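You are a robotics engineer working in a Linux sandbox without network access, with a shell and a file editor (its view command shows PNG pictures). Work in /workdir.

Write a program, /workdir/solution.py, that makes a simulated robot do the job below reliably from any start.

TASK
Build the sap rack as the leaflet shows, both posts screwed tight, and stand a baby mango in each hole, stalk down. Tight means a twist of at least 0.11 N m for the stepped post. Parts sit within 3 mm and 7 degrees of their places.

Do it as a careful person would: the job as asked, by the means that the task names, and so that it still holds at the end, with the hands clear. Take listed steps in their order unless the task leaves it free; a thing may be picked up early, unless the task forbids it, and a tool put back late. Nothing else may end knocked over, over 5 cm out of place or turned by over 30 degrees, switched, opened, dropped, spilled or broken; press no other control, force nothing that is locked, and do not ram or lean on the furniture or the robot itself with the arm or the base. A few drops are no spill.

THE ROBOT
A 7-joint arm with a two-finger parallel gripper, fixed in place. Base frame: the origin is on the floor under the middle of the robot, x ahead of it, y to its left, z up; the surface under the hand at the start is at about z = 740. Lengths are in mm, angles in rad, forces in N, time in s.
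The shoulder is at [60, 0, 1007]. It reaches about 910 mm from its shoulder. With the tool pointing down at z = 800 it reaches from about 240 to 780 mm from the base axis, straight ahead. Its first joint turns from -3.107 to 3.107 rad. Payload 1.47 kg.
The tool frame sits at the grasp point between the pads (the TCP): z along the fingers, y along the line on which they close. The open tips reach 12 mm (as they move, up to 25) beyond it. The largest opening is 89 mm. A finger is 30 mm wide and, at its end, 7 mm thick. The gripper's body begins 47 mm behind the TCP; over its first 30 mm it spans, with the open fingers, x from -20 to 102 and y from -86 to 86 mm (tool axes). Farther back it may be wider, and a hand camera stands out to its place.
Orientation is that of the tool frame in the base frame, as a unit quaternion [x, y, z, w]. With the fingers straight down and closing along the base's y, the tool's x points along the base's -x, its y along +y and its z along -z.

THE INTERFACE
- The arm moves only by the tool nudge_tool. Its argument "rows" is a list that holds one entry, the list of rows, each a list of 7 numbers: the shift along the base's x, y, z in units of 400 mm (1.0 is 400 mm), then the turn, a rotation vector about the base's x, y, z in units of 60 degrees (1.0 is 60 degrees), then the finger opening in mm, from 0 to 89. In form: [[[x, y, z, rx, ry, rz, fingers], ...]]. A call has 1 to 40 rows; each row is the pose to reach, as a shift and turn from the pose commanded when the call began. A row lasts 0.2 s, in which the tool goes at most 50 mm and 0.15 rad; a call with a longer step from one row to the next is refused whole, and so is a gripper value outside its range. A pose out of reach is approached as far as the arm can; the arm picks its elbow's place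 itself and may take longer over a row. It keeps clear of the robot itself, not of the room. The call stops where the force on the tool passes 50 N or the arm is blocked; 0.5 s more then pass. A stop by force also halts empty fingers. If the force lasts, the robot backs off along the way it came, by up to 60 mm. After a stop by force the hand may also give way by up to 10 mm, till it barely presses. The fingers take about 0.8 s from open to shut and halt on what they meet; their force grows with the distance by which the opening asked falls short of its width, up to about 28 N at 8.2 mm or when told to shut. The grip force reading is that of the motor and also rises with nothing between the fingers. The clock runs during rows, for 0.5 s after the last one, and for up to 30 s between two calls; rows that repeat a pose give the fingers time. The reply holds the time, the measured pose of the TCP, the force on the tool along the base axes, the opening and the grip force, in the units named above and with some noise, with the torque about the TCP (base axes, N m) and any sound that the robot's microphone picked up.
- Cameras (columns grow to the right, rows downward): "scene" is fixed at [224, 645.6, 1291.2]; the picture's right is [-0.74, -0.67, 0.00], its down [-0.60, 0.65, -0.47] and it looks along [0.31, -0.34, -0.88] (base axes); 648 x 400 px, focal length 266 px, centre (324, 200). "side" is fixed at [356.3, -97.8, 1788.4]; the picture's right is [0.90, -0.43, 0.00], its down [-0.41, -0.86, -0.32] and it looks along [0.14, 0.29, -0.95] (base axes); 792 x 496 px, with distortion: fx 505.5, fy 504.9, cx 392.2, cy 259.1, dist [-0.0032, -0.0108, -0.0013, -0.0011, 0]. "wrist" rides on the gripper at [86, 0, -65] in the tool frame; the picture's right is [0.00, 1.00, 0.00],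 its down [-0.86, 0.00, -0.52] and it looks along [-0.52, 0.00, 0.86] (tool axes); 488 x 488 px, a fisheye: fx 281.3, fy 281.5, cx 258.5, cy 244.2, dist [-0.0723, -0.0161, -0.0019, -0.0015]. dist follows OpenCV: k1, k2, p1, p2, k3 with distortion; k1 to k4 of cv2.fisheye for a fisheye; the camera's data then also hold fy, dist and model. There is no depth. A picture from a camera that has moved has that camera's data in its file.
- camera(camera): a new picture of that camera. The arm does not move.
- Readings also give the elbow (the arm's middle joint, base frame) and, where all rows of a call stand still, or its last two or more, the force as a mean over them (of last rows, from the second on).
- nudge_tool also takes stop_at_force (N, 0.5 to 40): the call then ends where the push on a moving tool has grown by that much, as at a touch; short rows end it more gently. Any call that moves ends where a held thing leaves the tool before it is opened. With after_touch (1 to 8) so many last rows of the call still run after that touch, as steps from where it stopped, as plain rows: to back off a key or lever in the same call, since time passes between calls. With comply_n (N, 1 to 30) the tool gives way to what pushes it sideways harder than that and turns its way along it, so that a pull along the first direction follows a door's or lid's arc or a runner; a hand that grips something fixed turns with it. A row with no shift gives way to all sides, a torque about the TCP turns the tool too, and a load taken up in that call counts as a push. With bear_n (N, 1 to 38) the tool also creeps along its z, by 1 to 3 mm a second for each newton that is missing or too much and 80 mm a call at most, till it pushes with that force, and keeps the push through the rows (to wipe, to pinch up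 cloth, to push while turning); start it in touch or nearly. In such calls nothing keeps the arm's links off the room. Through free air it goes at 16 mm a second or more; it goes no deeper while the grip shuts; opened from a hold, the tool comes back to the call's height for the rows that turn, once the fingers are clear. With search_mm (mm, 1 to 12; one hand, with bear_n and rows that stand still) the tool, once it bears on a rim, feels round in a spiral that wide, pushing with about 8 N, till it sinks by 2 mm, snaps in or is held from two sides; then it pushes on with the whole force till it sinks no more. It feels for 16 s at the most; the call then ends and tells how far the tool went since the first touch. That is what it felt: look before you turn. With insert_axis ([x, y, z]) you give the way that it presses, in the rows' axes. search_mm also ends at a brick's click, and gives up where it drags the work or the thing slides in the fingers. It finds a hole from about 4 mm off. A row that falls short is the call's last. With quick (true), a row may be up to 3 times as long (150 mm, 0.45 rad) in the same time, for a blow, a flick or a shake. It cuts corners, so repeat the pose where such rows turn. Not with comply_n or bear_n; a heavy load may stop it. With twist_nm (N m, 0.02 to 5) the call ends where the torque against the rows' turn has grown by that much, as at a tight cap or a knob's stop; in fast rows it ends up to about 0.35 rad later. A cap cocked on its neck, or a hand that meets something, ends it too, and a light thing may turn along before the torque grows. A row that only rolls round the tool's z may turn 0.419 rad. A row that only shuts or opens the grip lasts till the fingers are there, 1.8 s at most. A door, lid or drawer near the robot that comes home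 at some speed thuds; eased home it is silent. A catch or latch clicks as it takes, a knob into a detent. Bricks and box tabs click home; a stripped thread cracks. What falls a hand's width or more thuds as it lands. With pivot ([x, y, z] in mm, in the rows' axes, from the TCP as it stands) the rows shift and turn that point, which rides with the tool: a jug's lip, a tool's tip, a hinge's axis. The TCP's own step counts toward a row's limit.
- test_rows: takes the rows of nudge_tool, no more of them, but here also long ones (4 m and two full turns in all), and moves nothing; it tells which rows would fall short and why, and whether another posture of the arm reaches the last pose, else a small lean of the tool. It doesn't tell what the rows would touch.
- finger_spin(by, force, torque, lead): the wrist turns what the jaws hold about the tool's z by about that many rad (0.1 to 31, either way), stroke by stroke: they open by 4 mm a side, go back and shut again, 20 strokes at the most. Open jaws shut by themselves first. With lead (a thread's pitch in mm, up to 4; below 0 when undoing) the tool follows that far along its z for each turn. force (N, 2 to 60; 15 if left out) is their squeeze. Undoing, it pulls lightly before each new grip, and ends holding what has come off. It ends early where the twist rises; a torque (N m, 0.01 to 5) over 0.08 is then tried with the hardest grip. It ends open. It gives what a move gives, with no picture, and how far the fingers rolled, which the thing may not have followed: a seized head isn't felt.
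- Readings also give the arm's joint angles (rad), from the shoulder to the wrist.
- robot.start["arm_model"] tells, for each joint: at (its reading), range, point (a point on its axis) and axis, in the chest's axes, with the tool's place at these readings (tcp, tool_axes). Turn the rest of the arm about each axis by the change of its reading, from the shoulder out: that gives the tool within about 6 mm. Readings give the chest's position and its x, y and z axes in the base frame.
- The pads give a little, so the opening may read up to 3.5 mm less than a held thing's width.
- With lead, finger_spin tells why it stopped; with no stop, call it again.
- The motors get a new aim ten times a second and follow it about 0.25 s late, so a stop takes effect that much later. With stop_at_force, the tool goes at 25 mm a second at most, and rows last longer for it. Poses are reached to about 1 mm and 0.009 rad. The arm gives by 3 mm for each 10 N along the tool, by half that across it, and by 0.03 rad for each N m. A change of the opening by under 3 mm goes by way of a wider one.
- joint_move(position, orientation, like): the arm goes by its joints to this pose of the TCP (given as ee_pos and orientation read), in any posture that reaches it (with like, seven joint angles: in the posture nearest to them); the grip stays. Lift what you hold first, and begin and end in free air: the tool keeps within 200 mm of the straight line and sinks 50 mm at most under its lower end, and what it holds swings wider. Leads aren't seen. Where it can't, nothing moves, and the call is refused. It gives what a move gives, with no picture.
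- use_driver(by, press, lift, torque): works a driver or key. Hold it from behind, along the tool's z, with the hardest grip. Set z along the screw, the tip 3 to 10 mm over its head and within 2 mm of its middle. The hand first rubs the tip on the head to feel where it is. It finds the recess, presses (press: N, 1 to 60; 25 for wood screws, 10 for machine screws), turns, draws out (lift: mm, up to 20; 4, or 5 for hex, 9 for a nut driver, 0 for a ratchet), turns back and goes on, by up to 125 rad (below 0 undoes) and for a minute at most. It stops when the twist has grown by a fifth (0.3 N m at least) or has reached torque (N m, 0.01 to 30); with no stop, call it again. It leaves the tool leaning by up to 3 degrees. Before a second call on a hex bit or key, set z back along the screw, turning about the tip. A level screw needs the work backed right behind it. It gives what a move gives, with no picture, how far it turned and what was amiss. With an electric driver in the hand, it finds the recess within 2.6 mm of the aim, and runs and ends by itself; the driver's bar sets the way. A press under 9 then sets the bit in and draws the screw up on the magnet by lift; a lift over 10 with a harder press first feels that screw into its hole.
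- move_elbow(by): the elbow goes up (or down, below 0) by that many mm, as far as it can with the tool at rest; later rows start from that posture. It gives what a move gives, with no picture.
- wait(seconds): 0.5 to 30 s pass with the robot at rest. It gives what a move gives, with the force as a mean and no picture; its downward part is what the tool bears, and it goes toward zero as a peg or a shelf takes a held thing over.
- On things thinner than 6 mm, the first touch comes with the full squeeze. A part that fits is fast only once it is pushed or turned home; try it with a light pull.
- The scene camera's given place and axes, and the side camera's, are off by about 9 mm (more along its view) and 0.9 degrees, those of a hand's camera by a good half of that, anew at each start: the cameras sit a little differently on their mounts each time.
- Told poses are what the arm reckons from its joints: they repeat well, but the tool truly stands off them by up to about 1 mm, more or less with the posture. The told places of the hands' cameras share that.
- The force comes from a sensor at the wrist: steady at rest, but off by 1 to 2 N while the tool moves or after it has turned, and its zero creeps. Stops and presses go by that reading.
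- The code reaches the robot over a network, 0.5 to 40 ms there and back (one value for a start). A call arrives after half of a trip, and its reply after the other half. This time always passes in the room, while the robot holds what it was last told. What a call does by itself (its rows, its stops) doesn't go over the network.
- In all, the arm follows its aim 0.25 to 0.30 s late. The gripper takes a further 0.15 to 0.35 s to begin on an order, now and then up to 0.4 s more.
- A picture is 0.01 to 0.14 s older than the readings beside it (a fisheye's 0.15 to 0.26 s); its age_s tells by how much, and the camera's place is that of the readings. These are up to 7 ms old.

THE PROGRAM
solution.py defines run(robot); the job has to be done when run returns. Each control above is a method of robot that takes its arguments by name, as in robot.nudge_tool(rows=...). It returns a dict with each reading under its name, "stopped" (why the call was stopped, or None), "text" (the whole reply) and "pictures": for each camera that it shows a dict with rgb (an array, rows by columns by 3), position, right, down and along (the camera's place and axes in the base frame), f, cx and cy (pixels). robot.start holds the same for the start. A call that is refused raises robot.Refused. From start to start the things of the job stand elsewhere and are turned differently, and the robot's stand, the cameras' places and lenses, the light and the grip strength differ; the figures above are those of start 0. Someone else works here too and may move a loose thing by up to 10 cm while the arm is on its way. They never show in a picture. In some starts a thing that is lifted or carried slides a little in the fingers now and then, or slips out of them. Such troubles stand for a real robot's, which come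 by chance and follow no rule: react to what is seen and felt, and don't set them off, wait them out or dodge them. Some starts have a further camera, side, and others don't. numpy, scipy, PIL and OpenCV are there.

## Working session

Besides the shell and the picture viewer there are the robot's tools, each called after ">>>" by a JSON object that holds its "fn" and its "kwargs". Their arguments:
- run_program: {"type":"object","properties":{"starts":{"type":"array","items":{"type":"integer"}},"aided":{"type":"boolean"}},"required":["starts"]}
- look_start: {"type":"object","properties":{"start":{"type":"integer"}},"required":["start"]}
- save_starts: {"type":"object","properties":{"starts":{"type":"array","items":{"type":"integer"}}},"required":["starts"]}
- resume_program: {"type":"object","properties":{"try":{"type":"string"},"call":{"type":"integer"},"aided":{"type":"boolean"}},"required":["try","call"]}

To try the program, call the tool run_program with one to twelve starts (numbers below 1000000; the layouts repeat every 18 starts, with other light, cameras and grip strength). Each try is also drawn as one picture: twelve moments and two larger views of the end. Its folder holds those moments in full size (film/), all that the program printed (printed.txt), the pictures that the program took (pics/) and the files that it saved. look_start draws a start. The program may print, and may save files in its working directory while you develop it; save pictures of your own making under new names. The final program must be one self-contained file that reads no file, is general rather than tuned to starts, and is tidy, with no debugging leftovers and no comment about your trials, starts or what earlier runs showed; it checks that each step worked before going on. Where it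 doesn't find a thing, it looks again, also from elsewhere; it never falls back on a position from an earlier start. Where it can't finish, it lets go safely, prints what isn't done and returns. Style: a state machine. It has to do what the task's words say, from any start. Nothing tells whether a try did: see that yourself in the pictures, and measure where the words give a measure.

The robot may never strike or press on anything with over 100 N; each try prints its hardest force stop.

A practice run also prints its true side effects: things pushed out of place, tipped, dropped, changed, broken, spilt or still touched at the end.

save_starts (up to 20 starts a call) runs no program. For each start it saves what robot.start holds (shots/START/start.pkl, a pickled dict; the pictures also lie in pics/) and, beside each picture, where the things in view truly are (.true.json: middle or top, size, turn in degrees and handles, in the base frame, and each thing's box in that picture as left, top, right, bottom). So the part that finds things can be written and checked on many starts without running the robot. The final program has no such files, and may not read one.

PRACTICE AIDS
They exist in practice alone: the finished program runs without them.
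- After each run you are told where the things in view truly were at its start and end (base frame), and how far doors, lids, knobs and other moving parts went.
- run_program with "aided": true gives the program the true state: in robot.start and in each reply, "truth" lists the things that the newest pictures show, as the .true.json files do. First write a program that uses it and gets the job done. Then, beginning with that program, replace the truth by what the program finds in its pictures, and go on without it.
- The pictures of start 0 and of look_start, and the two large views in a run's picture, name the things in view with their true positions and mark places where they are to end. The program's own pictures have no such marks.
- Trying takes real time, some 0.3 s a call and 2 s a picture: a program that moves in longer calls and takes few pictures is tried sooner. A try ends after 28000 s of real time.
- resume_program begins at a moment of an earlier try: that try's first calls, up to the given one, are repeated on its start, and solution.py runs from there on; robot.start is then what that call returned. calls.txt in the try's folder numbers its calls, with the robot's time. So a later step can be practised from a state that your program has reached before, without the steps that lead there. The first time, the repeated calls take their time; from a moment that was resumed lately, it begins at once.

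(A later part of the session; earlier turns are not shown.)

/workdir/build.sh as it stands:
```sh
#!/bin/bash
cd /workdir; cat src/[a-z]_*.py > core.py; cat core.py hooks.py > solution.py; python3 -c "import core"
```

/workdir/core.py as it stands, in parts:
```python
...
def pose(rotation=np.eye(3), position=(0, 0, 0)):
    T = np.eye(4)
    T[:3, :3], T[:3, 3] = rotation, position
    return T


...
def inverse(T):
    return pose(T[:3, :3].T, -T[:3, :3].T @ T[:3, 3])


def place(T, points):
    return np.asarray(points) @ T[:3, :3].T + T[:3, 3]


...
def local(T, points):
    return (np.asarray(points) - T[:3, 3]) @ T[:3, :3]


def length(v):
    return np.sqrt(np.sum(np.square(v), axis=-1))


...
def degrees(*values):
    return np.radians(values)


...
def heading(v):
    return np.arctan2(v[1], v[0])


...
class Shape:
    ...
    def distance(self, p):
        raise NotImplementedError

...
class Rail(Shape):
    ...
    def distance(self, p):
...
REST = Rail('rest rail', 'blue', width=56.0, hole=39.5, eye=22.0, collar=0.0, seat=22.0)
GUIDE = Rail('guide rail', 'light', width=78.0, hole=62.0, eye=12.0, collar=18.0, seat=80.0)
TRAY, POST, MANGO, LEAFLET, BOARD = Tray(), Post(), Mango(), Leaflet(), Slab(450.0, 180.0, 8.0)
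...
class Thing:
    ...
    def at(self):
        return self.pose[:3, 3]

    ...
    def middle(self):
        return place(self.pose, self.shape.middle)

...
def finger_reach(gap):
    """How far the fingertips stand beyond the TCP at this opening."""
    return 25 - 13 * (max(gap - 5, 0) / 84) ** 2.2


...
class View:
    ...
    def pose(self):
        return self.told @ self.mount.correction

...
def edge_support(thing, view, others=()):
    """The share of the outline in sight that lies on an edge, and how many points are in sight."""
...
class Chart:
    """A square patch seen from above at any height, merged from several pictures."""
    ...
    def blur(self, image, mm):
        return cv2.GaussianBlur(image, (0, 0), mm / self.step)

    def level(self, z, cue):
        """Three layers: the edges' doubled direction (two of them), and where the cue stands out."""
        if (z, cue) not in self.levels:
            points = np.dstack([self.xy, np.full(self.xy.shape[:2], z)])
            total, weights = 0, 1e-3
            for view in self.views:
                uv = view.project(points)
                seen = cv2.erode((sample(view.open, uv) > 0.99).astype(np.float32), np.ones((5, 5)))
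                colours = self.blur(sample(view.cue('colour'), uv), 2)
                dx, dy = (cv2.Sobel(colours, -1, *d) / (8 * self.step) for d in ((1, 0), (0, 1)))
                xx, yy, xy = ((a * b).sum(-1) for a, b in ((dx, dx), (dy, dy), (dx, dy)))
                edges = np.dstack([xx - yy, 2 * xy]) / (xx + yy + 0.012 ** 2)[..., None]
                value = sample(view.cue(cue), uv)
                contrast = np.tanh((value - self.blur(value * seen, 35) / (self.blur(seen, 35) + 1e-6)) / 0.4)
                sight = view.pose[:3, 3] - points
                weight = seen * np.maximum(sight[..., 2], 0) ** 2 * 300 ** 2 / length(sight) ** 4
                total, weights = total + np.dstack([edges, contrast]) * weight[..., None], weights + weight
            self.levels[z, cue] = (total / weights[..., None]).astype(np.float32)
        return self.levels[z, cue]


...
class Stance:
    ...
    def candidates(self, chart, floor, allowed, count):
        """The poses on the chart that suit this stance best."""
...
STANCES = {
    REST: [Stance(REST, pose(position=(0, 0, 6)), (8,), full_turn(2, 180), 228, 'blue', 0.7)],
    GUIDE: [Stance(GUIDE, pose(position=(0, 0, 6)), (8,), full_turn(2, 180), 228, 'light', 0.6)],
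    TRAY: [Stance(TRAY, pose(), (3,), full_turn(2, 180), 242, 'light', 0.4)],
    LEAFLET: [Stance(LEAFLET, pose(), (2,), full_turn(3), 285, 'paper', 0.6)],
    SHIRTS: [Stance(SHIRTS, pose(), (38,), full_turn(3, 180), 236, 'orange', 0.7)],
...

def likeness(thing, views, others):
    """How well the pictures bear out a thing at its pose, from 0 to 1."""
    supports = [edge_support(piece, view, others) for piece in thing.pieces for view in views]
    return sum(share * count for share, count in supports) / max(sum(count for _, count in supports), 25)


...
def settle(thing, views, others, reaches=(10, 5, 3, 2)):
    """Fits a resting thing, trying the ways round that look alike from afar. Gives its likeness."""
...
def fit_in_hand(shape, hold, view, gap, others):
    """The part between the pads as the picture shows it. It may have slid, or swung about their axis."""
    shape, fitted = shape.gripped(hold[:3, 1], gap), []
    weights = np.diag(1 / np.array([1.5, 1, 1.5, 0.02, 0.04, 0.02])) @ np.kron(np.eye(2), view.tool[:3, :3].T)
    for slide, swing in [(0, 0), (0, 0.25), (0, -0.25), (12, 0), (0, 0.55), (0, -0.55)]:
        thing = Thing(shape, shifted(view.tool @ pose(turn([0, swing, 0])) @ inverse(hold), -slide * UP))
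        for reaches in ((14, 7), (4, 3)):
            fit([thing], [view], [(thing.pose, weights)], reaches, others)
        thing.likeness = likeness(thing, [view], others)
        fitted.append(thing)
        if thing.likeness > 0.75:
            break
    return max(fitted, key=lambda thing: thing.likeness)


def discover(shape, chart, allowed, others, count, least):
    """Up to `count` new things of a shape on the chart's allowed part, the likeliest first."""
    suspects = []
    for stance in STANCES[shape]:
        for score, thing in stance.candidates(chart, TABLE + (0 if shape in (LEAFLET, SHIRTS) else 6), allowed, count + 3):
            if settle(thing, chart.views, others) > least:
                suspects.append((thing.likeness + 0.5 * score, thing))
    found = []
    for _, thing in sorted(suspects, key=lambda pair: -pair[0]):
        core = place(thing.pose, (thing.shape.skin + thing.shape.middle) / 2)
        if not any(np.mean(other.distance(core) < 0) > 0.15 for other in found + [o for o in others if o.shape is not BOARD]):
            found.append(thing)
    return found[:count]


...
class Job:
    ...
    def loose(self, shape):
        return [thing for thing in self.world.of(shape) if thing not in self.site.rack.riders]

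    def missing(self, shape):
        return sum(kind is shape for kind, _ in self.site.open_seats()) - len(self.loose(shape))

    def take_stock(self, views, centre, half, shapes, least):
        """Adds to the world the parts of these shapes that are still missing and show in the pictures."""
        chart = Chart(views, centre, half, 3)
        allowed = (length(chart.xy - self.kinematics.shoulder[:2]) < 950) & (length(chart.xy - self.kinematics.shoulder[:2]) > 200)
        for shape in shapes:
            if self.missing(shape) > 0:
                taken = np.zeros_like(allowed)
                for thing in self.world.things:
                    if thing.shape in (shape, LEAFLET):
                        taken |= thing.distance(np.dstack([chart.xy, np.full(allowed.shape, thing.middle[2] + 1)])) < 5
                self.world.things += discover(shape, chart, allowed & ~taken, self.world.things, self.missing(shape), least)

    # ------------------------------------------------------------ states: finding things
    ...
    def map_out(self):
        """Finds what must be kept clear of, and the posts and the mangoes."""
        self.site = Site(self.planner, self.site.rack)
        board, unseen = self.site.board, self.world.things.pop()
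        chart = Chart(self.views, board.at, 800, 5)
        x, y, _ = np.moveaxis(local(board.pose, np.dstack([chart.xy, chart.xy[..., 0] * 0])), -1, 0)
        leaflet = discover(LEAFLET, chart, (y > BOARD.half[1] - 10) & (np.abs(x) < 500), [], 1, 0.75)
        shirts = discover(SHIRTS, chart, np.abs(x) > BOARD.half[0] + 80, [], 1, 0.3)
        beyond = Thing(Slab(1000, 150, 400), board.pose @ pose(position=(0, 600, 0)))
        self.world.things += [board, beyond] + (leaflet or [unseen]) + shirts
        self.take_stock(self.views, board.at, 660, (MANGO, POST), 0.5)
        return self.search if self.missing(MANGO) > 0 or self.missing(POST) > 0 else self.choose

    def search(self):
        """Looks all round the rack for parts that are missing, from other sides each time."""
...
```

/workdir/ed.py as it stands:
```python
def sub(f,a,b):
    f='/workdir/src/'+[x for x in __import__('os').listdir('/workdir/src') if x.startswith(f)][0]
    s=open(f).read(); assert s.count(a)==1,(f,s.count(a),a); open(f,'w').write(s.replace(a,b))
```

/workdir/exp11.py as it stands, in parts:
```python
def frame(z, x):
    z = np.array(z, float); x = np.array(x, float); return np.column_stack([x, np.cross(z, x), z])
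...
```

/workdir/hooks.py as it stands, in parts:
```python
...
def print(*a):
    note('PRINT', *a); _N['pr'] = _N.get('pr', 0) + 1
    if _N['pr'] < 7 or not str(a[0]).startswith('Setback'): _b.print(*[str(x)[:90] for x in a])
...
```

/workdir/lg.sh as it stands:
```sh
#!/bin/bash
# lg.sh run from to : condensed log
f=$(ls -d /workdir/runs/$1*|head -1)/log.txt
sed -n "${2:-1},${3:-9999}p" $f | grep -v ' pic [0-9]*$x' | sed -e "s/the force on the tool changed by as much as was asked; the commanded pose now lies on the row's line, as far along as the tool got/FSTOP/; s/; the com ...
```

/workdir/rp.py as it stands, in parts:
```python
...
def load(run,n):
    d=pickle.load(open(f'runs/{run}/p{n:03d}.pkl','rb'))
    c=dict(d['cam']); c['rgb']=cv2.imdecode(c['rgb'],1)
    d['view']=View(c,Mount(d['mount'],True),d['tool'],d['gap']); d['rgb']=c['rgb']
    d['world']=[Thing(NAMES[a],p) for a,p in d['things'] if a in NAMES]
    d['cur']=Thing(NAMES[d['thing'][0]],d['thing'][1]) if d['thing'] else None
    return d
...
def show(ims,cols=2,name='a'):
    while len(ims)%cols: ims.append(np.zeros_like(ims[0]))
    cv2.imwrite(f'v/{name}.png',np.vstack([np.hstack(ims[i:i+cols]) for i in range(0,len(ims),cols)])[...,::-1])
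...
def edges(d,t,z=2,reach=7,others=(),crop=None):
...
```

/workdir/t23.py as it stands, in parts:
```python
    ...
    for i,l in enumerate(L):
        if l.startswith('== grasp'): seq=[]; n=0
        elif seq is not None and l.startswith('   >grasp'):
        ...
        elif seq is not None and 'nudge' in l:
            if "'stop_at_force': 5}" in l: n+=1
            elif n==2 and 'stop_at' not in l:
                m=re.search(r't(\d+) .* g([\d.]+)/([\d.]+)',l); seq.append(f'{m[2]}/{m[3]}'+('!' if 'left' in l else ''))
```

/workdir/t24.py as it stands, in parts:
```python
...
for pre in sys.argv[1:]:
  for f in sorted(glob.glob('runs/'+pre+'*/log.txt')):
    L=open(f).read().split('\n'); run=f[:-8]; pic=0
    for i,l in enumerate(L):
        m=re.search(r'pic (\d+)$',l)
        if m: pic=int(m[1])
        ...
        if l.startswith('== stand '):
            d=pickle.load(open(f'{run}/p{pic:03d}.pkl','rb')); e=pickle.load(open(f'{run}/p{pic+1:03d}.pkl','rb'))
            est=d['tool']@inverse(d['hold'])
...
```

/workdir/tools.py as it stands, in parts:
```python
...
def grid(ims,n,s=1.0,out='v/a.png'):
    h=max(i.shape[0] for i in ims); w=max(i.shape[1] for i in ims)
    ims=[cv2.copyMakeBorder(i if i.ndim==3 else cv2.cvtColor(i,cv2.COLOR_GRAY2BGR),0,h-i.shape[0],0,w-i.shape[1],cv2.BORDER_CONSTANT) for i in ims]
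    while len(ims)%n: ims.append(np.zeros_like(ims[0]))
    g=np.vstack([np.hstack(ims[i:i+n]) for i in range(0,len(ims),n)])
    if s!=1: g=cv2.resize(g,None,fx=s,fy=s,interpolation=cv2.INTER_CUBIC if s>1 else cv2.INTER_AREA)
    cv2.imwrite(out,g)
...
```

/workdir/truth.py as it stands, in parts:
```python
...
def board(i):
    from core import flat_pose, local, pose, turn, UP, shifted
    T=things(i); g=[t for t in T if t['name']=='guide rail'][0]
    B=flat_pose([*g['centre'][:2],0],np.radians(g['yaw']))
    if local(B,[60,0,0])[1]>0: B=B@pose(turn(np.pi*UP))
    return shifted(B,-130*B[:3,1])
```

```bash
cd /workdir && python3 -c "
import json,glob
print(open(glob.glob('shots/6/pics/*scene*.true.json')[0]).read()[:700])"; cat > t25.py <<'E'
import re,glob,sys,pickle
from core import *
np.set_printoptions(precision=1, suppress=True, linewidth=200)
def width(hold):
    p=local(hold,MANGO.grid.reshape(-1,3)); tip=finger_reach(50)
    p=p[(np.abs(p[:,0])<15)&(p[:,2]<tip)&(p[:,2]>tip-37)]
    return np.ptp(p[:,1])
for pre in sys.argv[1:]:
  for f in sorted(glob.glob('runs/'+pre+'*/log.txt')):
    L=open(f).read().split('\n'); run=f[:-8]; seq=None; out=[]
    for i,l in enumerate(L):
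        m=re.search(r'pic (\d+)$',l)
        if m: pic=int(m[1])
        if l.startswith('== grasp'): seq=[]; n=0
        elif seq is not None and l.startswith('   >grasp'):
            s=[x for x in seq if 2<x[1]<6]
            if 'mango' in l and len(seq)<9 and s:
                d=pickle.load(open(f'{run}/p{pic:03d}.pkl','rb')); T=d['thing'][1].copy(); T[:3,3]=np.array(re.findall(r'[-\d.]+',l[l.index('['):l.index(']')]),float)
                tool=pose(d['tool'][:3,:3],at); W=s[0][0]+0.26*s[0][1]; w=width(inverse(T)@tool)
                out.append((abs(T[2,2])>.8,W,W-w))
            seq=None
        elif seq is not None and 'nudge' in l:
            if "'stop_at_force': 5}" in l: n+=1; at=np.array(re.findall(r'[-\d.]+',l[l.index('['):l.index(']')]),float)
            elif n==2 and 'stop_at' not in l:
                m=re.search(r't(\d+) .* g([\d.]+)/([\d.]+)',l); seq.append((float(m[2]),float(m[3])))
    print(run); print(' side',' '.join('%.1f(%+.1f)'%o[1:] for o in out if not o[0])); print(' top ',' '.join('%.1f(%+.1f)'%o[1:] for o in out if o[0]))
E
python3 t25.py 019 020
```

```text
{"time_s": 0.0, "things": [{"name": "rest rail", "centre": [428.0, 272.0, 765.0], "size": [448.0, 56.0, 18.0], "yaw": -45.0, "tilt": 0, "foot_top_z": [756.0, 774.0], "box": [268, 145, 306, 267]}, {"name": "guide rail", "centre": [601.0, 446.0, 765.0], "size": [448.0, 78.0, 18.0], "yaw": -45.0, "tilt": 0, "foot_top_z": [756.0, 774.0], "box": [164, 142, 242, 264]}, {"name": "baby mango", "centre": [401.0, 762.0, 764.0], "size": [110.0, 54.0, 49.0], "yaw": -13.0, "tilt": 16, "foot_top_z": [732.0, 796.0], "box": [93, 298, 127, 354]}, {"name": "baby mango", "centre": [233.0, 625.0, 771.0], "size": [110.0, 54.0, 49.0], "yaw": 50.0, "tilt": 6, "foot_top_z": [741.0, 801.0], "box": [177, 328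, 239, 36
runs/019_start1
 side 52.7(-1.6) 52.8(-1.5) 53.3(-1.0) 53.1(-1.2)
 top  45.5(+0.6) 45.9(+1.1) 44.9(+1.8) 45.1(-0.3) 47.3(+0.9) 45.4(+0.1) 45.5(+1.0) 44.8(+0.7) 45.5(+0.6) 44.9(+0.6) 46.5(-0.0) 45.7(+0.8)
runs/019_start2
 side 54.3(+0.1) 52.6(-1.6) 53.0(-1.3) 53.0(-1.2) 52.6(-2.0) 53.1(-1.3)
 top  45.3(+0.5) 44.5(+0.6) 45.4(+0.4) 42.7(-0.1) 45.2(+0.4)
runs/020_start10
 side 52.8(-1.5) 52.7(-1.5) 52.6(-1.6) 52.7(-2.0) 52.8(-1.4)
 top  45.5(+0.9) 45.4(+0.9)
runs/020_start3
 side 53.1(-1.1) 53.2(-1.0) 52.8(-1.4) 53.2(-1.1) 52.8(-1.4)
 top  43.6(+0.3) 46.0(+0.2) 44.4(-0.1) 44.6(+0.1) 44.3(+1.5) 41.9(-1.4)
runs/020_start4
 side 
 top  
runs/020_start6
 side 52.6(-1.6) 49.4(-4.4) 81.3(+6.1)
 top  46.5(+1.5) 42.4(-0.7) 41.7(-1.5)
```

```bash
cd /workdir && W=170 ./lg.sh 020_start4 31 46; W=170 ./lg.sh 020_start4 121 300 | grep -v 'joint_\|mango\|rail\|tray\|mount\|leaflet\|slab' | tr -s ' ' | awk '/pic/{printf "%s ",$3;next}{print}' | head -90
```

```text
== map_out after #34
 mount [ 1.2 -4.5 1.1] [0. 0. 0.5]
 p tray [ 461.3 -160.6 753.7] y-89.9 e-0.2 lk0.92 | err [ 1.3 -0.6 -2.3] true y-90 t0
 t rail [ 292.7 -165. 757.8] y91.0 e-0.1 lk0.00 | err [ 1.7 -0. -2.2] true y91 t15
 e rail [ 591.2 -159.2 762. ] y90.1 e0.0 lk0.00 | err [ 1.2 0.8 -3. ] true y-90 t0
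 eaflet [ 780.4 -159. 870.6] y-94.5 e-0.0 lk0.85 | err [ 3.4 -0. -2.4] true y-95 t0
 slab [691.8 463.4 710.3] y90.7 e0.0 lk0.53
 mango [577.4 179.3 769.2] y-82.1 e6.6 lk0.97 | err [ 0.4 1.3 -1.8] true y-82 t6
 mango [458.1 228.4 768.1] y5.0 e8.6 lk0.98 | err [ 1.1 1.4 -2.9] true y5 t6
 mango [ 369.3 -501.8 771.7] y-101.7 e2.6 lk0.97 | err [1.3 1.2 0.7] true y-102 t6
 mango [348.1 163.2 768.1] y82.2 e4.8 lk0.93 | err [ 1.1 0.2 -2.9] true y82 t6
 mango [ 569.1 -497.7 771. ] y95.4 e8.6 lk0.91 | err [ 1.1 0.3 -0. ] true y95 t6
 d post [ 345. -597.3 797. ] y125.5 e89.9 lk0.90 | err [ 2. 0.7 -2. ] true y-157 t0
 cpu 16s
== search after #34
 #35 joint_ t67 [ 304.9 -579.8 950.8] F[ 0.1 0. -0.2] g88.7/0.0 dq0.03 J[-1.2 0.5 -0.1 1.5 0.4 1.1 1.7] 
== search after #94
25 26 27 28 29 30  eaflet [ 780.4 -159. 870.6] y-94.5 e-0.0 lk0.85
 d post [ 462. -367.6 800.5] y-154.5 e90.0 lk1.00 | err [ 2. 0.4 -2.5] true y-124 t0
== choose after #113
== search after #113
31 32 33 34 35 36  eaflet [ 780.4 -159. 870.6] y-94.5 e-0.0 lk0.85 | err [ 3.4 -0. -2.4] true y-95 t0
 d post [ 462. -367.6 800.5] y-154.5 e90.0 lk1.00 | err [ 2. 0.4 -2.5] true y-124 t0
 d post [-200.7 -9.3 763.2] y-22.6 e6.0 lk0.63 | err [-660.7 358.7 -39.8] true y-124 t0
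== choose after #132
== locate after #132
 #133 nudge_ t274 [ 418.3 -161. 950.2] F[ 1. -0.2 0.3] g88.3/0.0 
37 38  >locate d post [-196.4 -11. 763.4] y-18.0 e6.0 lk0.07 | err [-656.4 357. -39.6] true y-124 t0
 plan cost 0.4 slant 0 roll -0 cam True pull None
== choose after #140
== search after #140
39 40 41 42 43 44  eaflet [ 780.4 -159. 870.6] y-94.5 e-0.0 lk0.85
 d post [ 462. -367.6 800.5] y-154.5 e90.0 lk1.00 | err [ 2. 0.4 -2.5] true y-124 t0
 d post [731.3 192.5 751.7] y-0.9 e-5.9 lk0.80 | err [-0.7 2.5 -1.3] true y115 t95
== choose after #160
== locate after #160
 #161 nudge_ t312 [ 390.3 -565.4 964.6] F[ 0.4 0.2 -0. ] g88.3/0.1 
45 46  >locate d post [732.2 191. 750.3] y-0.3 e-5.0 lk0.72 | err [ 0.2 1. -2.7] true y115 t95
 plan cost 28.9 slant 115 roll 0 cam False pull None
== grasp after #170
 #171 nudge_ t327 [713.4 180.9 876.2] F[ 0.3 0.2 -0. ] g45.9/0.1 
47  #175 nudge_ t332 [721. 190.7 811.2] F[-0.1 0.2 0.4] g45.9/0.1 sf5 
48  #178 nudge_ t336 [721. 189.8 772.6] F[-0.2 0.2 0.2] g45.9/0.0 sf5 
 #179 nudge_ t338 [721.2 189.8 772.6] F[-0.1 -0. 0.1] g20.8/27.5 
 #180 nudge_ t340 [721.2 189.8 786.9] F[-0.2 -0.2 -0.5] g20.8/27.9 sf4.5 
 #181 nudge_ t342 [720.6 191.4 843.3] F[ 0. 0. -0.4] g20.8/28.2 
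 >grasp d post [731.9 190.2 749.4] y-0.6 e-5.8 lk0.75 | err [ 0.9 -0.8 -74.6] true y115 t95
== carry after #181
49  >see_in_hand d post [732.6 191.1 823.3] y-1.1 e-4.1 lk0.90 | err [ 1.6 0.1 -0.7] true y115 t95
 inhand [-41.9 -0.6 2.1] [-0.1 1.2 0.8]
50  >see_in_hand d post [ 460.4 -170.5 808. ] y-89.8 e-5.0 lk1.00 | err [ 0.4 -0.5 -1. ] true y32 t97
 inhand [-42.2 -0.3 2.6] [-0. 2.1 0.6]
 #190 nudge_ t350 [ 462.2 -159.3 827.8] F[-0.4 -0.3 -0.4] g20.5/28.1 
== set_down after #190
 #191 nudge_ t352 [ 460.6 -159.5 799.9] F[ 0.1 -0.2 0. ] g20.5/27.7 sf4 
 #192 nudge_ t353 [ 461.7 -158.9 790.7] F[ 0.1 0. -0.2] g20.5/28.0 sf4 
 #193 nudge_ t355 [ 460.9 -159.3 785.3] F[-0.1 0.2 0.5] g20.5/28.1 sf2.5 stopped in row 5: FSTOP 
 #194 nudge_ t357 [ 460.9 -159.3 785.3] F[0.2 0. 0.1] g45.6/0.0 
 #195 nudge_ t358 [ 462.5 -158.8 828. ] F[-0.1 -0.2 -0.5] g45.6/0.1 
== locate after #195
 #196 nudge_ t360 [ 462.7 -158.7 828.1] F[-0. 0. -0.2] g88.7/0.0 
51 52  >locate d post [ 461.5 -169.2 762.2] y-89.2 e-5.7 lk0.80 | err [ 0.5 0.8 -2.8] true y26 t95
 plan cost 13.2 slant 70 roll -0 cam False pull None
== grasp after #202
 #203 nudge_ t369 [ 480.4 -170.6 888.3] F[ 1.2 -0.4 0.7] g45.6/0.0 
53  #207 nudge_ t374 [ 461.5 -176.3 821.7] F[ 0.1 -0.2 -0.3] g45.6/0.1 sf5 
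54  #210 nudge_ t378 [ 461.4 -176.9 782.8] F[ 0.1 0.3 -0.3] g45.6/0.1 sf5 
 #211 nudge_ t380 [ 461.4 -176.9 782.9] F[-0.1 0. 0. ] g20.5/28.1 
 #212 nudge_ t382 [ 461. -176.3 797. ] F[ 0.1 0.1 -0.2] g20.5/28.1 sf4.5 
 #213 nudge_ t383 [ 461.6 -177. 853.6] F[ 0. 0.1 -0.1] g20.5/27.7 
 >grasp d post [ 461.2 -169.3 762.1] y-89.3 e-6.1 lk0.96 | err [ 0.2 0.7 -73.9] true y27 t96
== carry after #213
55  >see_in_hand d post [ 461.2 -169.3 762.1] y-89.3 e-6.1 lk0.36 | err [ 0.2 0.7 -72.9] true y27 t96
 inhand [-45.9 0.1 39. ] [-0.1 -0.5 0. ]
PRINT Setback: the stepped post is not seen in the fingers.
== recover after #215
== carry after #215
56  >see_in_hand d post [ 461.2 -169.3 762.1] y-89.3 e-6.1 lk0.42 | err [ 0.2 0.7 -72.9] true y27 t96
 inhand [-45.9 0.1 39. ] [-0.1 -0.5 0. ]
PRINT Setback: the stepped post is not seen in the fingers.
== recover after #217
== carry after #217
57  >see_in_hand d post [ 461.2 -169.3 762.1] y-89.3 e-6.1 lk0.40 | err [ 0.2 0.7 -72.9] true y27 t96
 inhand [-45.9 0.1 39. ] [-0.1 -0.5 0. ]
PRINT Setback: the stepped post is not seen in the fingers.
== recover after #219
== put_back after #219
 #221 nudge_ t392 [ 461.9 -177.1 783.3] F[0. 0.2 0.1] g20.5/28.0 sf3 
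 #222 nudge_ t394 [ 461.9 -177.1 783.3] F[0. 0.1 0.1] g45.6/0.0 
 #223 nudge_ t396 [ 461.4 -176.7 853.6] F[-0.1 -0.2 0.1] g45.6/0.1 
== choose after #223
== locate after #223
 #224 nudge_ t398 [ 461.3 -176.5 853.2] F[-0.2 0. -0.1] g88.7/0.2 
```

```bash
cd /workdir && cat > t21.py <<'E'
from rp import *
import sys
ims=[]
for n in map(int,sys.argv[2:]):
    d=load(sys.argv[1],n); t=d['cur']
    if d['hold'] is not None: t.pose=d['tool']@inverse(d['hold'])
    W=[w for w in d['world'] if length(w.at-t.at)>1 or w.shape is not t.shape]
    ims.append(edges(d,t,2,4,W,crop=(t.middle,220)))
    print(n,edge_support(t,d['view'],W))
show(ims,3)
E
python3 t21.py 020_start4 45 46 49 51 54 55
```

```text
45 (0.5635111927986145, 69)
46 (0.2607017457485199, 73)
49 (0.37931033968925476, 29)
51 (0.9090909361839294, 77)
54 (0.9321252107620239, 64)
55 (0.8505730628967285, 10)
```

View /workdir/v/a.png

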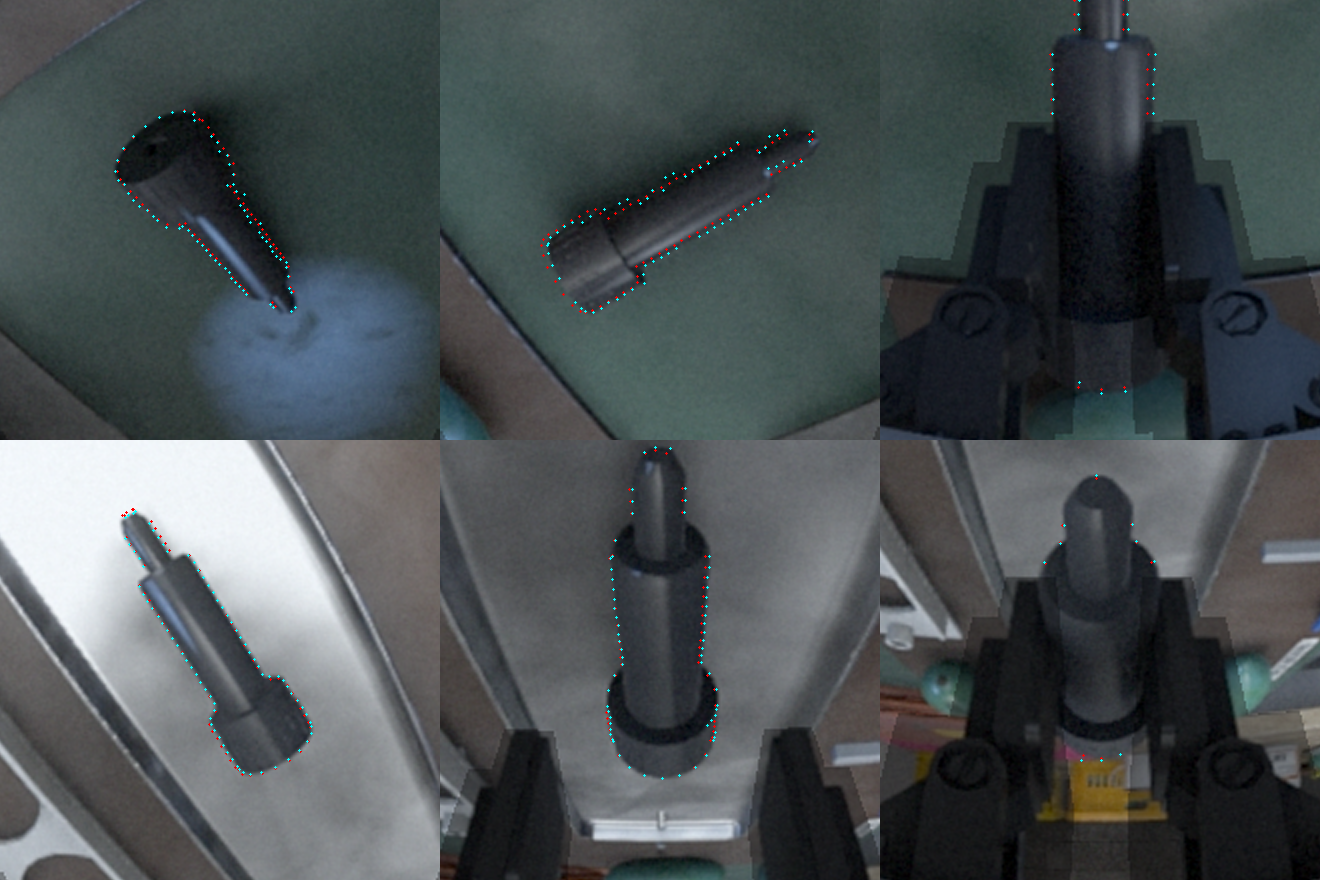

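```bash
cd /workdir && cat > t26.py <<'E'
from rp import *
import time
run='020_start4'; true=np.array([732,190,753.])
last=load(run,17); mount=last['view'].mount
for rng in (range(1,11),range(11,17),range(25,31),range(31,37),range(39,45)):
    ds=[load(run,n) for n in rng]
    for d in ds: d['view'].mount=mount
    views=[d['view'] for d in ds]; W=[t for t in ds[-1]['world']]
    chart=Chart(views,(460,-160),720,3); r=length(chart.xy-[60,0]); allowed=(r<950)&(r>200)
    t0=time.time(); c=STANCES[POST][1].candidates(chart,746,allowed,25)
    print(rng,'t%.1f'%(time.time()-t0),[('*' if length(t.middle-true)<40 else '')+'%.2f'%s for s,t in c])
    for s,t in c:
        if length(t.middle-true)<40: print('   ',t.middle,np.degrees(heading(t.axis)),settle(t,views,W),t.middle)
    print('   ',[t.middle[:2].astype(int).tolist() for s,t in c[:8]])
    if rng[0]==11:
        L=chart.level(746+13,'dark'); cv2.imwrite('v/a.png',np.hstack([cv2.resize((127+127*L[...,2]).astype(np.uint8),None,fx=1.5,fy=1.5),cv2.resize((255*length(L[...,:2])).astype(np.uint8),None,fx=1.5,fy=1.5)]))
E
python3 t26.py
```

```text
range(1, 11) t2.4 ['0.77', '0.76', '0.69', '0.65', '0.63', '0.63', '0.61', '0.57', '0.56', '0.56', '0.56', '0.55', '0.54', '0.53', '0.53', '0.53', '0.53', '0.53', '0.52', '0.52', '0.51', '0.51', '0.51', '0.51', '0.50']
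    [[-28, 239], [346, -610], [-191, -3], [-155, -9], [7, 242], [-65, 236], [-101, 155], [280, -307]]
range(11, 17) t1.9 ['0.88', '0.73', '0.70', '0.65', '0.65', '0.64', '0.63', '0.63', '0.62', '0.61', '0.59', '0.59', '0.58', '0.57', '0.57', '0.56', '0.56', '0.55', '0.54', '0.53', '0.53', '0.52', '0.52', '0.52', '0.52']
    [[367, -601], [343, -505], [193, 200], [259, 107], [280, 218], [82, 383], [217, 173], [403, -604]]
range(25, 31) t1.9 ['0.78', '0.74', '0.73', '0.72', '0.70', '0.70', '0.68', '0.66', '0.65', '0.64', '0.64', '0.63', '0.63', '0.63', '0.62', '0.62', '0.62', '0.62', '0.60', '*0.60', '0.59', '0.59', '0.57', '0.56', '0.56']
    [724.  203.  760.1] -12.00000000000003 0.5477989842151774 [721.4 196.9 747. ]
    [[721, -133], [280, -301], [529, -265], [532, -325], [280, -265], [643, -319], [643, -13], [280, -220]]
range(31, 37) t1.6 ['*0.76', '0.75', '0.75', '0.74', '0.71', '0.71', '0.71', '0.69', '0.68', '0.67', '0.67', '0.66', '0.65', '0.65', '0.65', '0.65', '0.64', '0.62', '0.62', '0.61', '0.60', '0.60', '0.59', '0.58', '0.57']
    [724.  203.  760.1] 0.0 0.48163628578186035 [722.4 201.3 759.8]
    [[722, 201], [730, -100], [724, -142], [-206, -4], [280, -214], [-140, -15], [643, -166], [280, -298]]
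range(39, 45) t1.6 ['0.80', '*0.79', '0.74', '0.73', '0.72', '0.72', '0.71', '0.69', '0.69', '0.69', '0.68', '0.67', '0.67', '0.67', '0.67', '0.67', '0.67', '0.66', '0.66', '0.63', '0.62', '0.62', '0.61', '0.61', '0.61']
    [712.  206.  760.1] 0.0 0.8000778029434872 [720.3 192.7 752.9]
    [[19, 242], [720, 192], [247, 236], [598, 83], [-17, 239], [727, -139], [640, -13], [139, 245]]
```

View /workdir/v/a.png

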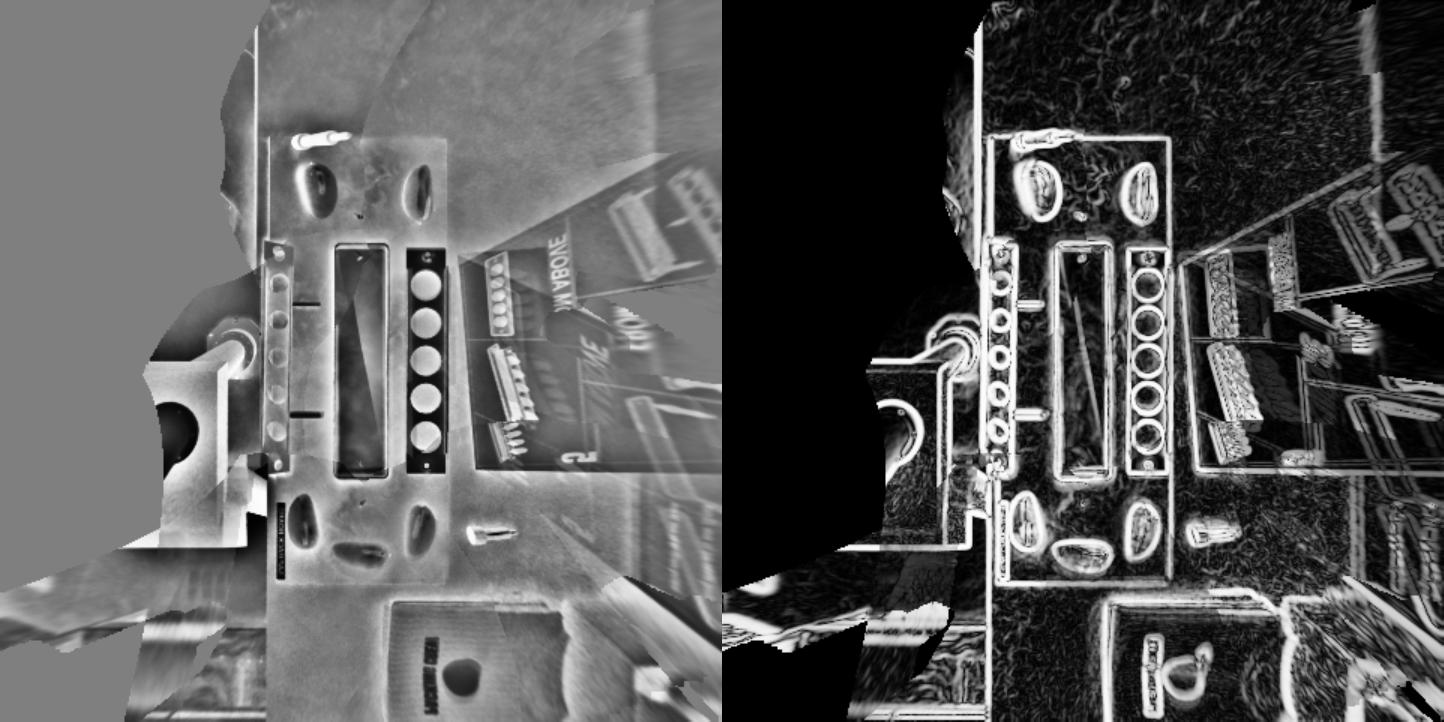

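```bash
cd /workdir && python3 - <<'E'
from ed import sub
sub('d','''    def level(self, z, cue):''','''    def under(self, things):
        """The part of the chart that these things cover."""
        covered = np.zeros(self.xy.shape[:2], np.uint8)
        for thing in things:
            cells = (place(thing.pose, thing.shape.skin)[:, :2] - self.xy[0, 0]) / self.step
            cv2.fillConvexPoly(covered, cv2.convexHull(cells.astype(np.int32)), 1)
        return covered > 0

    def on(self, thing):
        """The chart's x and y in a thing's frame."""
        return np.moveaxis((self.xy - thing.at[:2]) @ thing.pose[:2, :2], -1, 0)

    def level(self, z, cue):''')
sub('h','''        x, y, _ = np.moveaxis(local(board.pose, np.dstack([chart.xy, chart.xy[..., 0] * 0])), -1, 0)
''','''        x, y = chart.on(board)
''')
sub('h','''        allowed = (length(chart.xy - self.kinematics.shoulder[:2]) < 950) & (length(chart.xy - self.kinematics.shoulder[:2]) > 200)
        for shape in shapes:
            if self.missing(shape) > 0:
                taken = np.zeros_like(allowed)
                for thing in self.world.things:
                    if thing.shape in (shape, LEAFLET):
                        taken |= thing.distance(np.dstack([chart.xy, np.full(allowed.shape, thing.middle[2] + 1)])) < 5
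                self.world.things += discover(shape, chart, allowed & ~taken, self.world.things, self.missing(shape), least)
''','''        on_table = (length(chart.xy - self.kinematics.shoulder[:2]) < 950) & (chart.on(self.site.board)[1] > -BOARD.half[1] - 25)
        for shape in shapes:
            if self.missing(shape) > 0:
                free = on_table & ~chart.under([thing for thing in self.world.things if thing.shape in (shape, MANGO, POST, LEAFLET)]
                                               + self.loose(REST) + self.loose(GUIDE))
                self.world.things += discover(shape, chart, free, self.world.things, self.missing(shape), least)
''')
sub('d','allowed, count + 3):','allowed, count + 5):')
sub('d','''def likeness(thing, views, others):
    """How well the pictures bear out a thing at its pose, from 0 to 1."""''','''def likeness(thing, views, others, enough=25):
    """How well the pictures bear out a thing at its pose, from 0 to 1. Less than `enough` outline counts against it."""''')
sub('d','max(sum(count for _, count in supports), 25)','max(sum(count for _, count in supports), enough)')
sub('d','''        thing.likeness = likeness(thing, [view], others)
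        fitted.append(thing)''','''        thing.likeness = likeness(thing, [view], others, enough=10)
        fitted.append(thing)''')
E
./build.sh; cat > t26.py <<'E'
from rp import *
import time
run='020_start4'; true=np.array([732,190,753.])
last=load(run,17); mount=last['view'].mount
for rng in (range(1,11),range(11,17),range(25,31),range(31,37),range(39,45)):
    ds=[load(run,n) for n in rng]
    for d in ds: d['view'].mount=mount
    views=[d['view'] for d in ds]; W=[t for t in load(run,max(rng[-1],11))['world']]
    tray=[t for t in W if t.shape is TRAY][0]
    chart=Chart(views,(460,-160),720,3); r=length(chart.xy-[60,0]); allowed=(r<950)&(chart.on(tray)[1]>-205)&~chart.under([t for t in W if t is not tray])
    t0=time.time(); c=STANCES[POST][1].candidates(chart,746,allowed,15)
    print(rng,'t%.1f'%(time.time()-t0),[('*' if length(t.middle-true)<40 else '')+'%.2f'%s for s,t in c])
    print('   ',[t.middle[:2].astype(int).tolist() for s,t in c[:8]])
    print('   ',['%.2f'%settle(t,views,W) for s,t in c])
E
python3 t26.py
```

```text
range(1, 11) t1.8 ['0.75', '0.56', '0.56', '0.56', '0.55', '0.54', '0.53', '0.53', '0.53', '0.53', '0.52', '0.52', '0.51', '0.51', '0.50']
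    [[349, -616], [652, -277], [400, -1], [397, -55], [652, -241], [652, -205], [397, -94], [649, -328]]
    ['0.32', '0.34', '0.20', '0.21', '0.26', '0.25', '0.23', '0.29', '0.24', '0.28', '0.17', '0.19', '0.45', '0.45', '0.24']
range(11, 17) t1.4 ['0.88', '0.68', '0.65', '0.65', '0.63', '0.62', '0.59', '0.58', '0.57', '0.57', '0.56', '0.56', '0.55', '0.54', '0.53']
    [[367, -601], [343, -490], [259, 107], [280, 218], [403, -604], [400, -4], [400, -58], [322, 221]]
    ['0.52', '0.47', '0.31', '0.40', '0.16', '0.19', '0.32', '0.31', '0.26', '0.18', '0.31', '0.17', '0.31', '0.16', '0.18']
range(25, 31) t1.4 ['0.73', '0.72', '0.70', '0.68', '0.64', '0.63', '0.62', '0.62', '0.62', '0.62', '0.60', '*0.60', '0.59', '0.59', '0.57']
    [[529, -265], [532, -325], [643, -319], [643, -13], [640, -76], [529, -229], [640, -148], [643, -283]]
    ['0.29', '0.35', '0.42', '0.00', '0.37', '0.23', '0.40', '0.47', '0.55', '0.32', '0.28', '0.55', '0.23', '0.00', '0.29']
range(31, 37) t1.4 ['*0.76', '0.71', '0.68', '0.67', '0.66', '0.65', '0.65', '0.65', '0.64', '0.63', '0.62', '0.60', '0.60', '0.59', '0.57']
    [[724, 203], [643, -166], [643, -241], [532, 14], [532, -325], [643, -316], [640, -91], [529, -289]]
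    ['0.48', '0.46', '0.50', '0.38', '0.25', '0.38', '0.35', '0.24', '0.35', '0.24', '0.38', '0.40', '0.35', '0.43', '0.31']
range(39, 45) t1.4 ['*0.79', '0.73', '0.71', '0.69', '0.69', '0.67', '0.67', '0.67', '0.66', '0.66', '0.66', '0.65', '0.62', '0.61', '0.61']
    [[712, 206], [598, 83], [640, -13], [643, -244], [256, 287], [460, 89], [532, 11], [529, -43]]
    ['0.80', '0.25', '0.29', '0.40', '0.41', '0.34', '0.32', '0.44', '0.48', '0.43', '0.27', '0.42', '0.41', '0.29', '0.28']
```

```bash
cd /workdir && cat > t27.py <<'E'
from rp import *
import time,sys
def ev(run,rng,wn):
    last=load(run,wn); mount=last['view'].mount
    ds=[load(run,n) for n in rng]
    for d in ds: d['view'].mount=mount
    views=[d['view'] for d in ds]; W=last['world']
    truth={}
    for d in ds:
        for t in d['truth']: truth[(t['name'],)+tuple(np.round(np.array(t['centre'])/30))]=t
    tray=[t for t in W if t.shape is TRAY][0]
    chart=Chart(views,tray.at,720,3); r=length(chart.xy-[60,0])
    for shape in (MANGO,POST):
        O=[t for t in W if t.shape is not shape and t.shape is not POST]
        allowed=(r<950)&(chart.on(tray)[1]>-205)&~chart.under([t for t in O if t is not tray])
        T=[t for t in truth.values() if t['name']==shape.name]
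        for k,st in enumerate(STANCES[shape]):
            TT=[np.array(t['centre']) for t in T if shape is MANGO or (t['tilt']>45)==k]
            c=st.candidates(chart,746,allowed,len(TT)+4); out=[]
            for s,t in c:
                lk=settle(t,views,O); out.append(('*' if any(length(t.middle-x)<22 for x in TT) else '')+'%.2f/%.2f'%(s,lk))
            print(run,shape.name[-5:],k,len(TT),' '.join(out))
for a in [('020_start4',range(1,11),11),('020_start4',range(11,17),17),('020_start4',range(25,31),31),('020_start4',range(31,37),31),('020_start6',range(1,11),11),('019_start2',range(1,11),11),('020_start3',range(1,11),11)]: ev(*a)
E
python3 - <<'E'
from ed import sub
sub('d','''                contrast = np.tanh((value - self.blur(value * seen, 35) / (self.blur(seen, 35) + 1e-6)) / 0.4)
                sight = view.pose[:3, 3] - points
                weight = seen * np.maximum(sight[..., 2], 0) ** 2 * 300 ** 2 / length(sight) ** 4
''','''                sight = view.pose[:3, 3] - points
                weight = seen * np.maximum(sight[..., 2], 0) ** 2 * 300 ** 2 / length(sight) ** 4
                usual = np.median(value[weight >= 0.1 * weight.max()])
                contrast = np.tanh((value - np.maximum(self.blur(value * seen, 35) / (self.blur(seen, 35) + 1e-6), usual)) / 0.4)
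''')
E
python3 t27.py > /tmp/old.txt & ./build.sh; sleep 2; python3 t27.py > /tmp/new.txt; wait; grep -v mango /tmp/old.txt; echo; cat /tmp/new.txt
```

```text
020_start4  post 0 1 *0.83/0.92 0.40/0.19 0.39/0.27 0.37/0.12 *0.37/0.92
020_start4  post 1 1 0.82/0.46 0.55/0.36 0.55/0.25 0.55/0.29 0.54/0.18
020_start4  post 0 1 *0.82/1.00 0.54/0.20 0.47/0.19 0.47/0.18 0.45/0.16
020_start4  post 1 1 0.88/0.58 0.68/0.43 0.68/0.36 0.64/0.18 0.64/0.47
020_start4  post 0 1 *0.90/0.94 0.68/0.19 0.55/0.09 0.54/0.22 0.52/0.18
020_start4  post 1 1 0.79/0.30 0.73/0.42 0.72/0.34 0.70/0.00 0.66/0.38
020_start4  post 0 1 *0.86/0.91 0.63/0.21 0.56/0.24 0.55/0.17 0.52/0.13
020_start4  post 1 1 *0.75/0.47 0.72/0.27 0.71/0.32 0.71/0.48 0.68/0.50
020_start6  post 0 2 *0.76/0.83 *0.65/0.95 0.42/0.26 0.41/0.18 0.39/0.15 0.38/0.32
020_start6  post 1 0 0.64/0.30 0.62/0.26 0.62/0.34 0.59/0.38
019_start2  post 0 2 *0.94/0.92 *0.70/0.87 0.44/0.17 0.38/0.21 0.35/0.38 0.33/0.19
019_start2  post 1 0 0.58/0.45 0.52/0.23 0.52/0.26 0.51/0.42
020_start3  post 0 2 *0.86/0.78 *0.51/0.71 *0.40/0.80 0.38/0.16 0.38/0.18 0.36/0.14
020_start3  post 1 0 0.78/0.51 0.64/0.33 0.58/0.00 0.55/0.31

020_start4 mango 0 5 *0.99/0.97 *0.96/0.94 0.93/0.00 *0.92/1.00 *0.91/0.91 *0.88/0.93 0.72/0.00 0.61/0.00 *0.41/0.97
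020_start4  post 0 1 *0.83/0.92 0.40/0.19 0.39/0.27 0.37/0.12 *0.37/0.92
020_start4  post 1 1 0.82/0.46 0.55/0.36 0.55/0.25 0.55/0.29 0.54/0.18
020_start4 mango 0 5 *1.09/0.93 *1.07/0.97 *1.06/0.96 *1.01/0.84 *0.99/0.85 0.78/0.00 0.63/0.00 0.54/0.00 *0.45/0.32
020_start4  post 0 1 *0.82/1.00 0.54/0.20 0.47/0.19 0.47/0.18 0.45/0.16
020_start4  post 1 1 0.88/0.58 0.68/0.43 0.68/0.36 0.64/0.18 0.64/0.47
020_start4 mango 0 5 *1.07/0.91 *1.04/0.87 *0.99/1.00 *0.93/0.97 0.89/0.00 *0.82/0.91 0.66/0.00 0.46/0.00 0.45/0.36
020_start4  post 0 1 *0.90/0.94 0.68/0.19 0.55/0.09 0.54/0.22 0.52/0.18
020_start4  post 1 1 0.79/0.30 0.73/0.42 0.72/0.34 0.70/0.00 0.66/0.38
020_start4 mango 0 5 *1.03/0.79 *0.98/0.89 *0.97/0.93 *0.94/0.97 *0.63/0.95 0.46/0.33 0.43/0.29 *0.42/0.49 0.39/0.33
020_start4  post 0 1 *0.86/0.91 0.63/0.21 0.56/0.24 0.55/0.17 0.52/0.13
020_start4  post 1 1 *0.75/0.47 0.72/0.27 0.71/0.32 0.71/0.48 0.68/0.50
020_start6 mango 0 5 *0.93/0.96 *0.93/0.84 *0.87/0.98 *0.60/0.71 *0.54/0.64 *0.41/0.96 *0.37/0.96 0.37/0.34 0.36/0.00
020_start6  post 0 2 *0.76/0.83 *0.65/0.95 0.42/0.26 0.41/0.18 0.39/0.15 0.38/0.32
020_start6  post 1 0 0.64/0.30 0.62/0.26 0.62/0.34 0.59/0.38
019_start2 mango 0 5 *0.97/0.95 *0.93/0.98 *0.92/0.95 0.92/0.00 *0.90/0.87 *0.86/0.91 0.72/0.00 0.62/0.00 0.45/0.40
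019_start2  post 0 2 *0.94/0.92 *0.70/0.87 0.44/0.17 0.38/0.21 0.35/0.38 0.33/0.19
019_start2  post 1 0 0.58/0.45 0.52/0.23 0.52/0.26 0.51/0.42
020_start3 mango 0 5 *1.00/0.89 *0.92/0.90 0.91/0.00 *0.91/0.88 *0.90/0.92 0.70/0.00 0.59/0.00 *0.53/0.71 *0.42/0.98
020_start3  post 0 2 *0.86/0.78 *0.51/0.71 *0.40/0.80 0.38/0.16 0.38/0.18 0.36/0.14
020_start3  post 1 0 0.78/0.51 0.64/0.33 0.58/0.00 0.55/0.31
```

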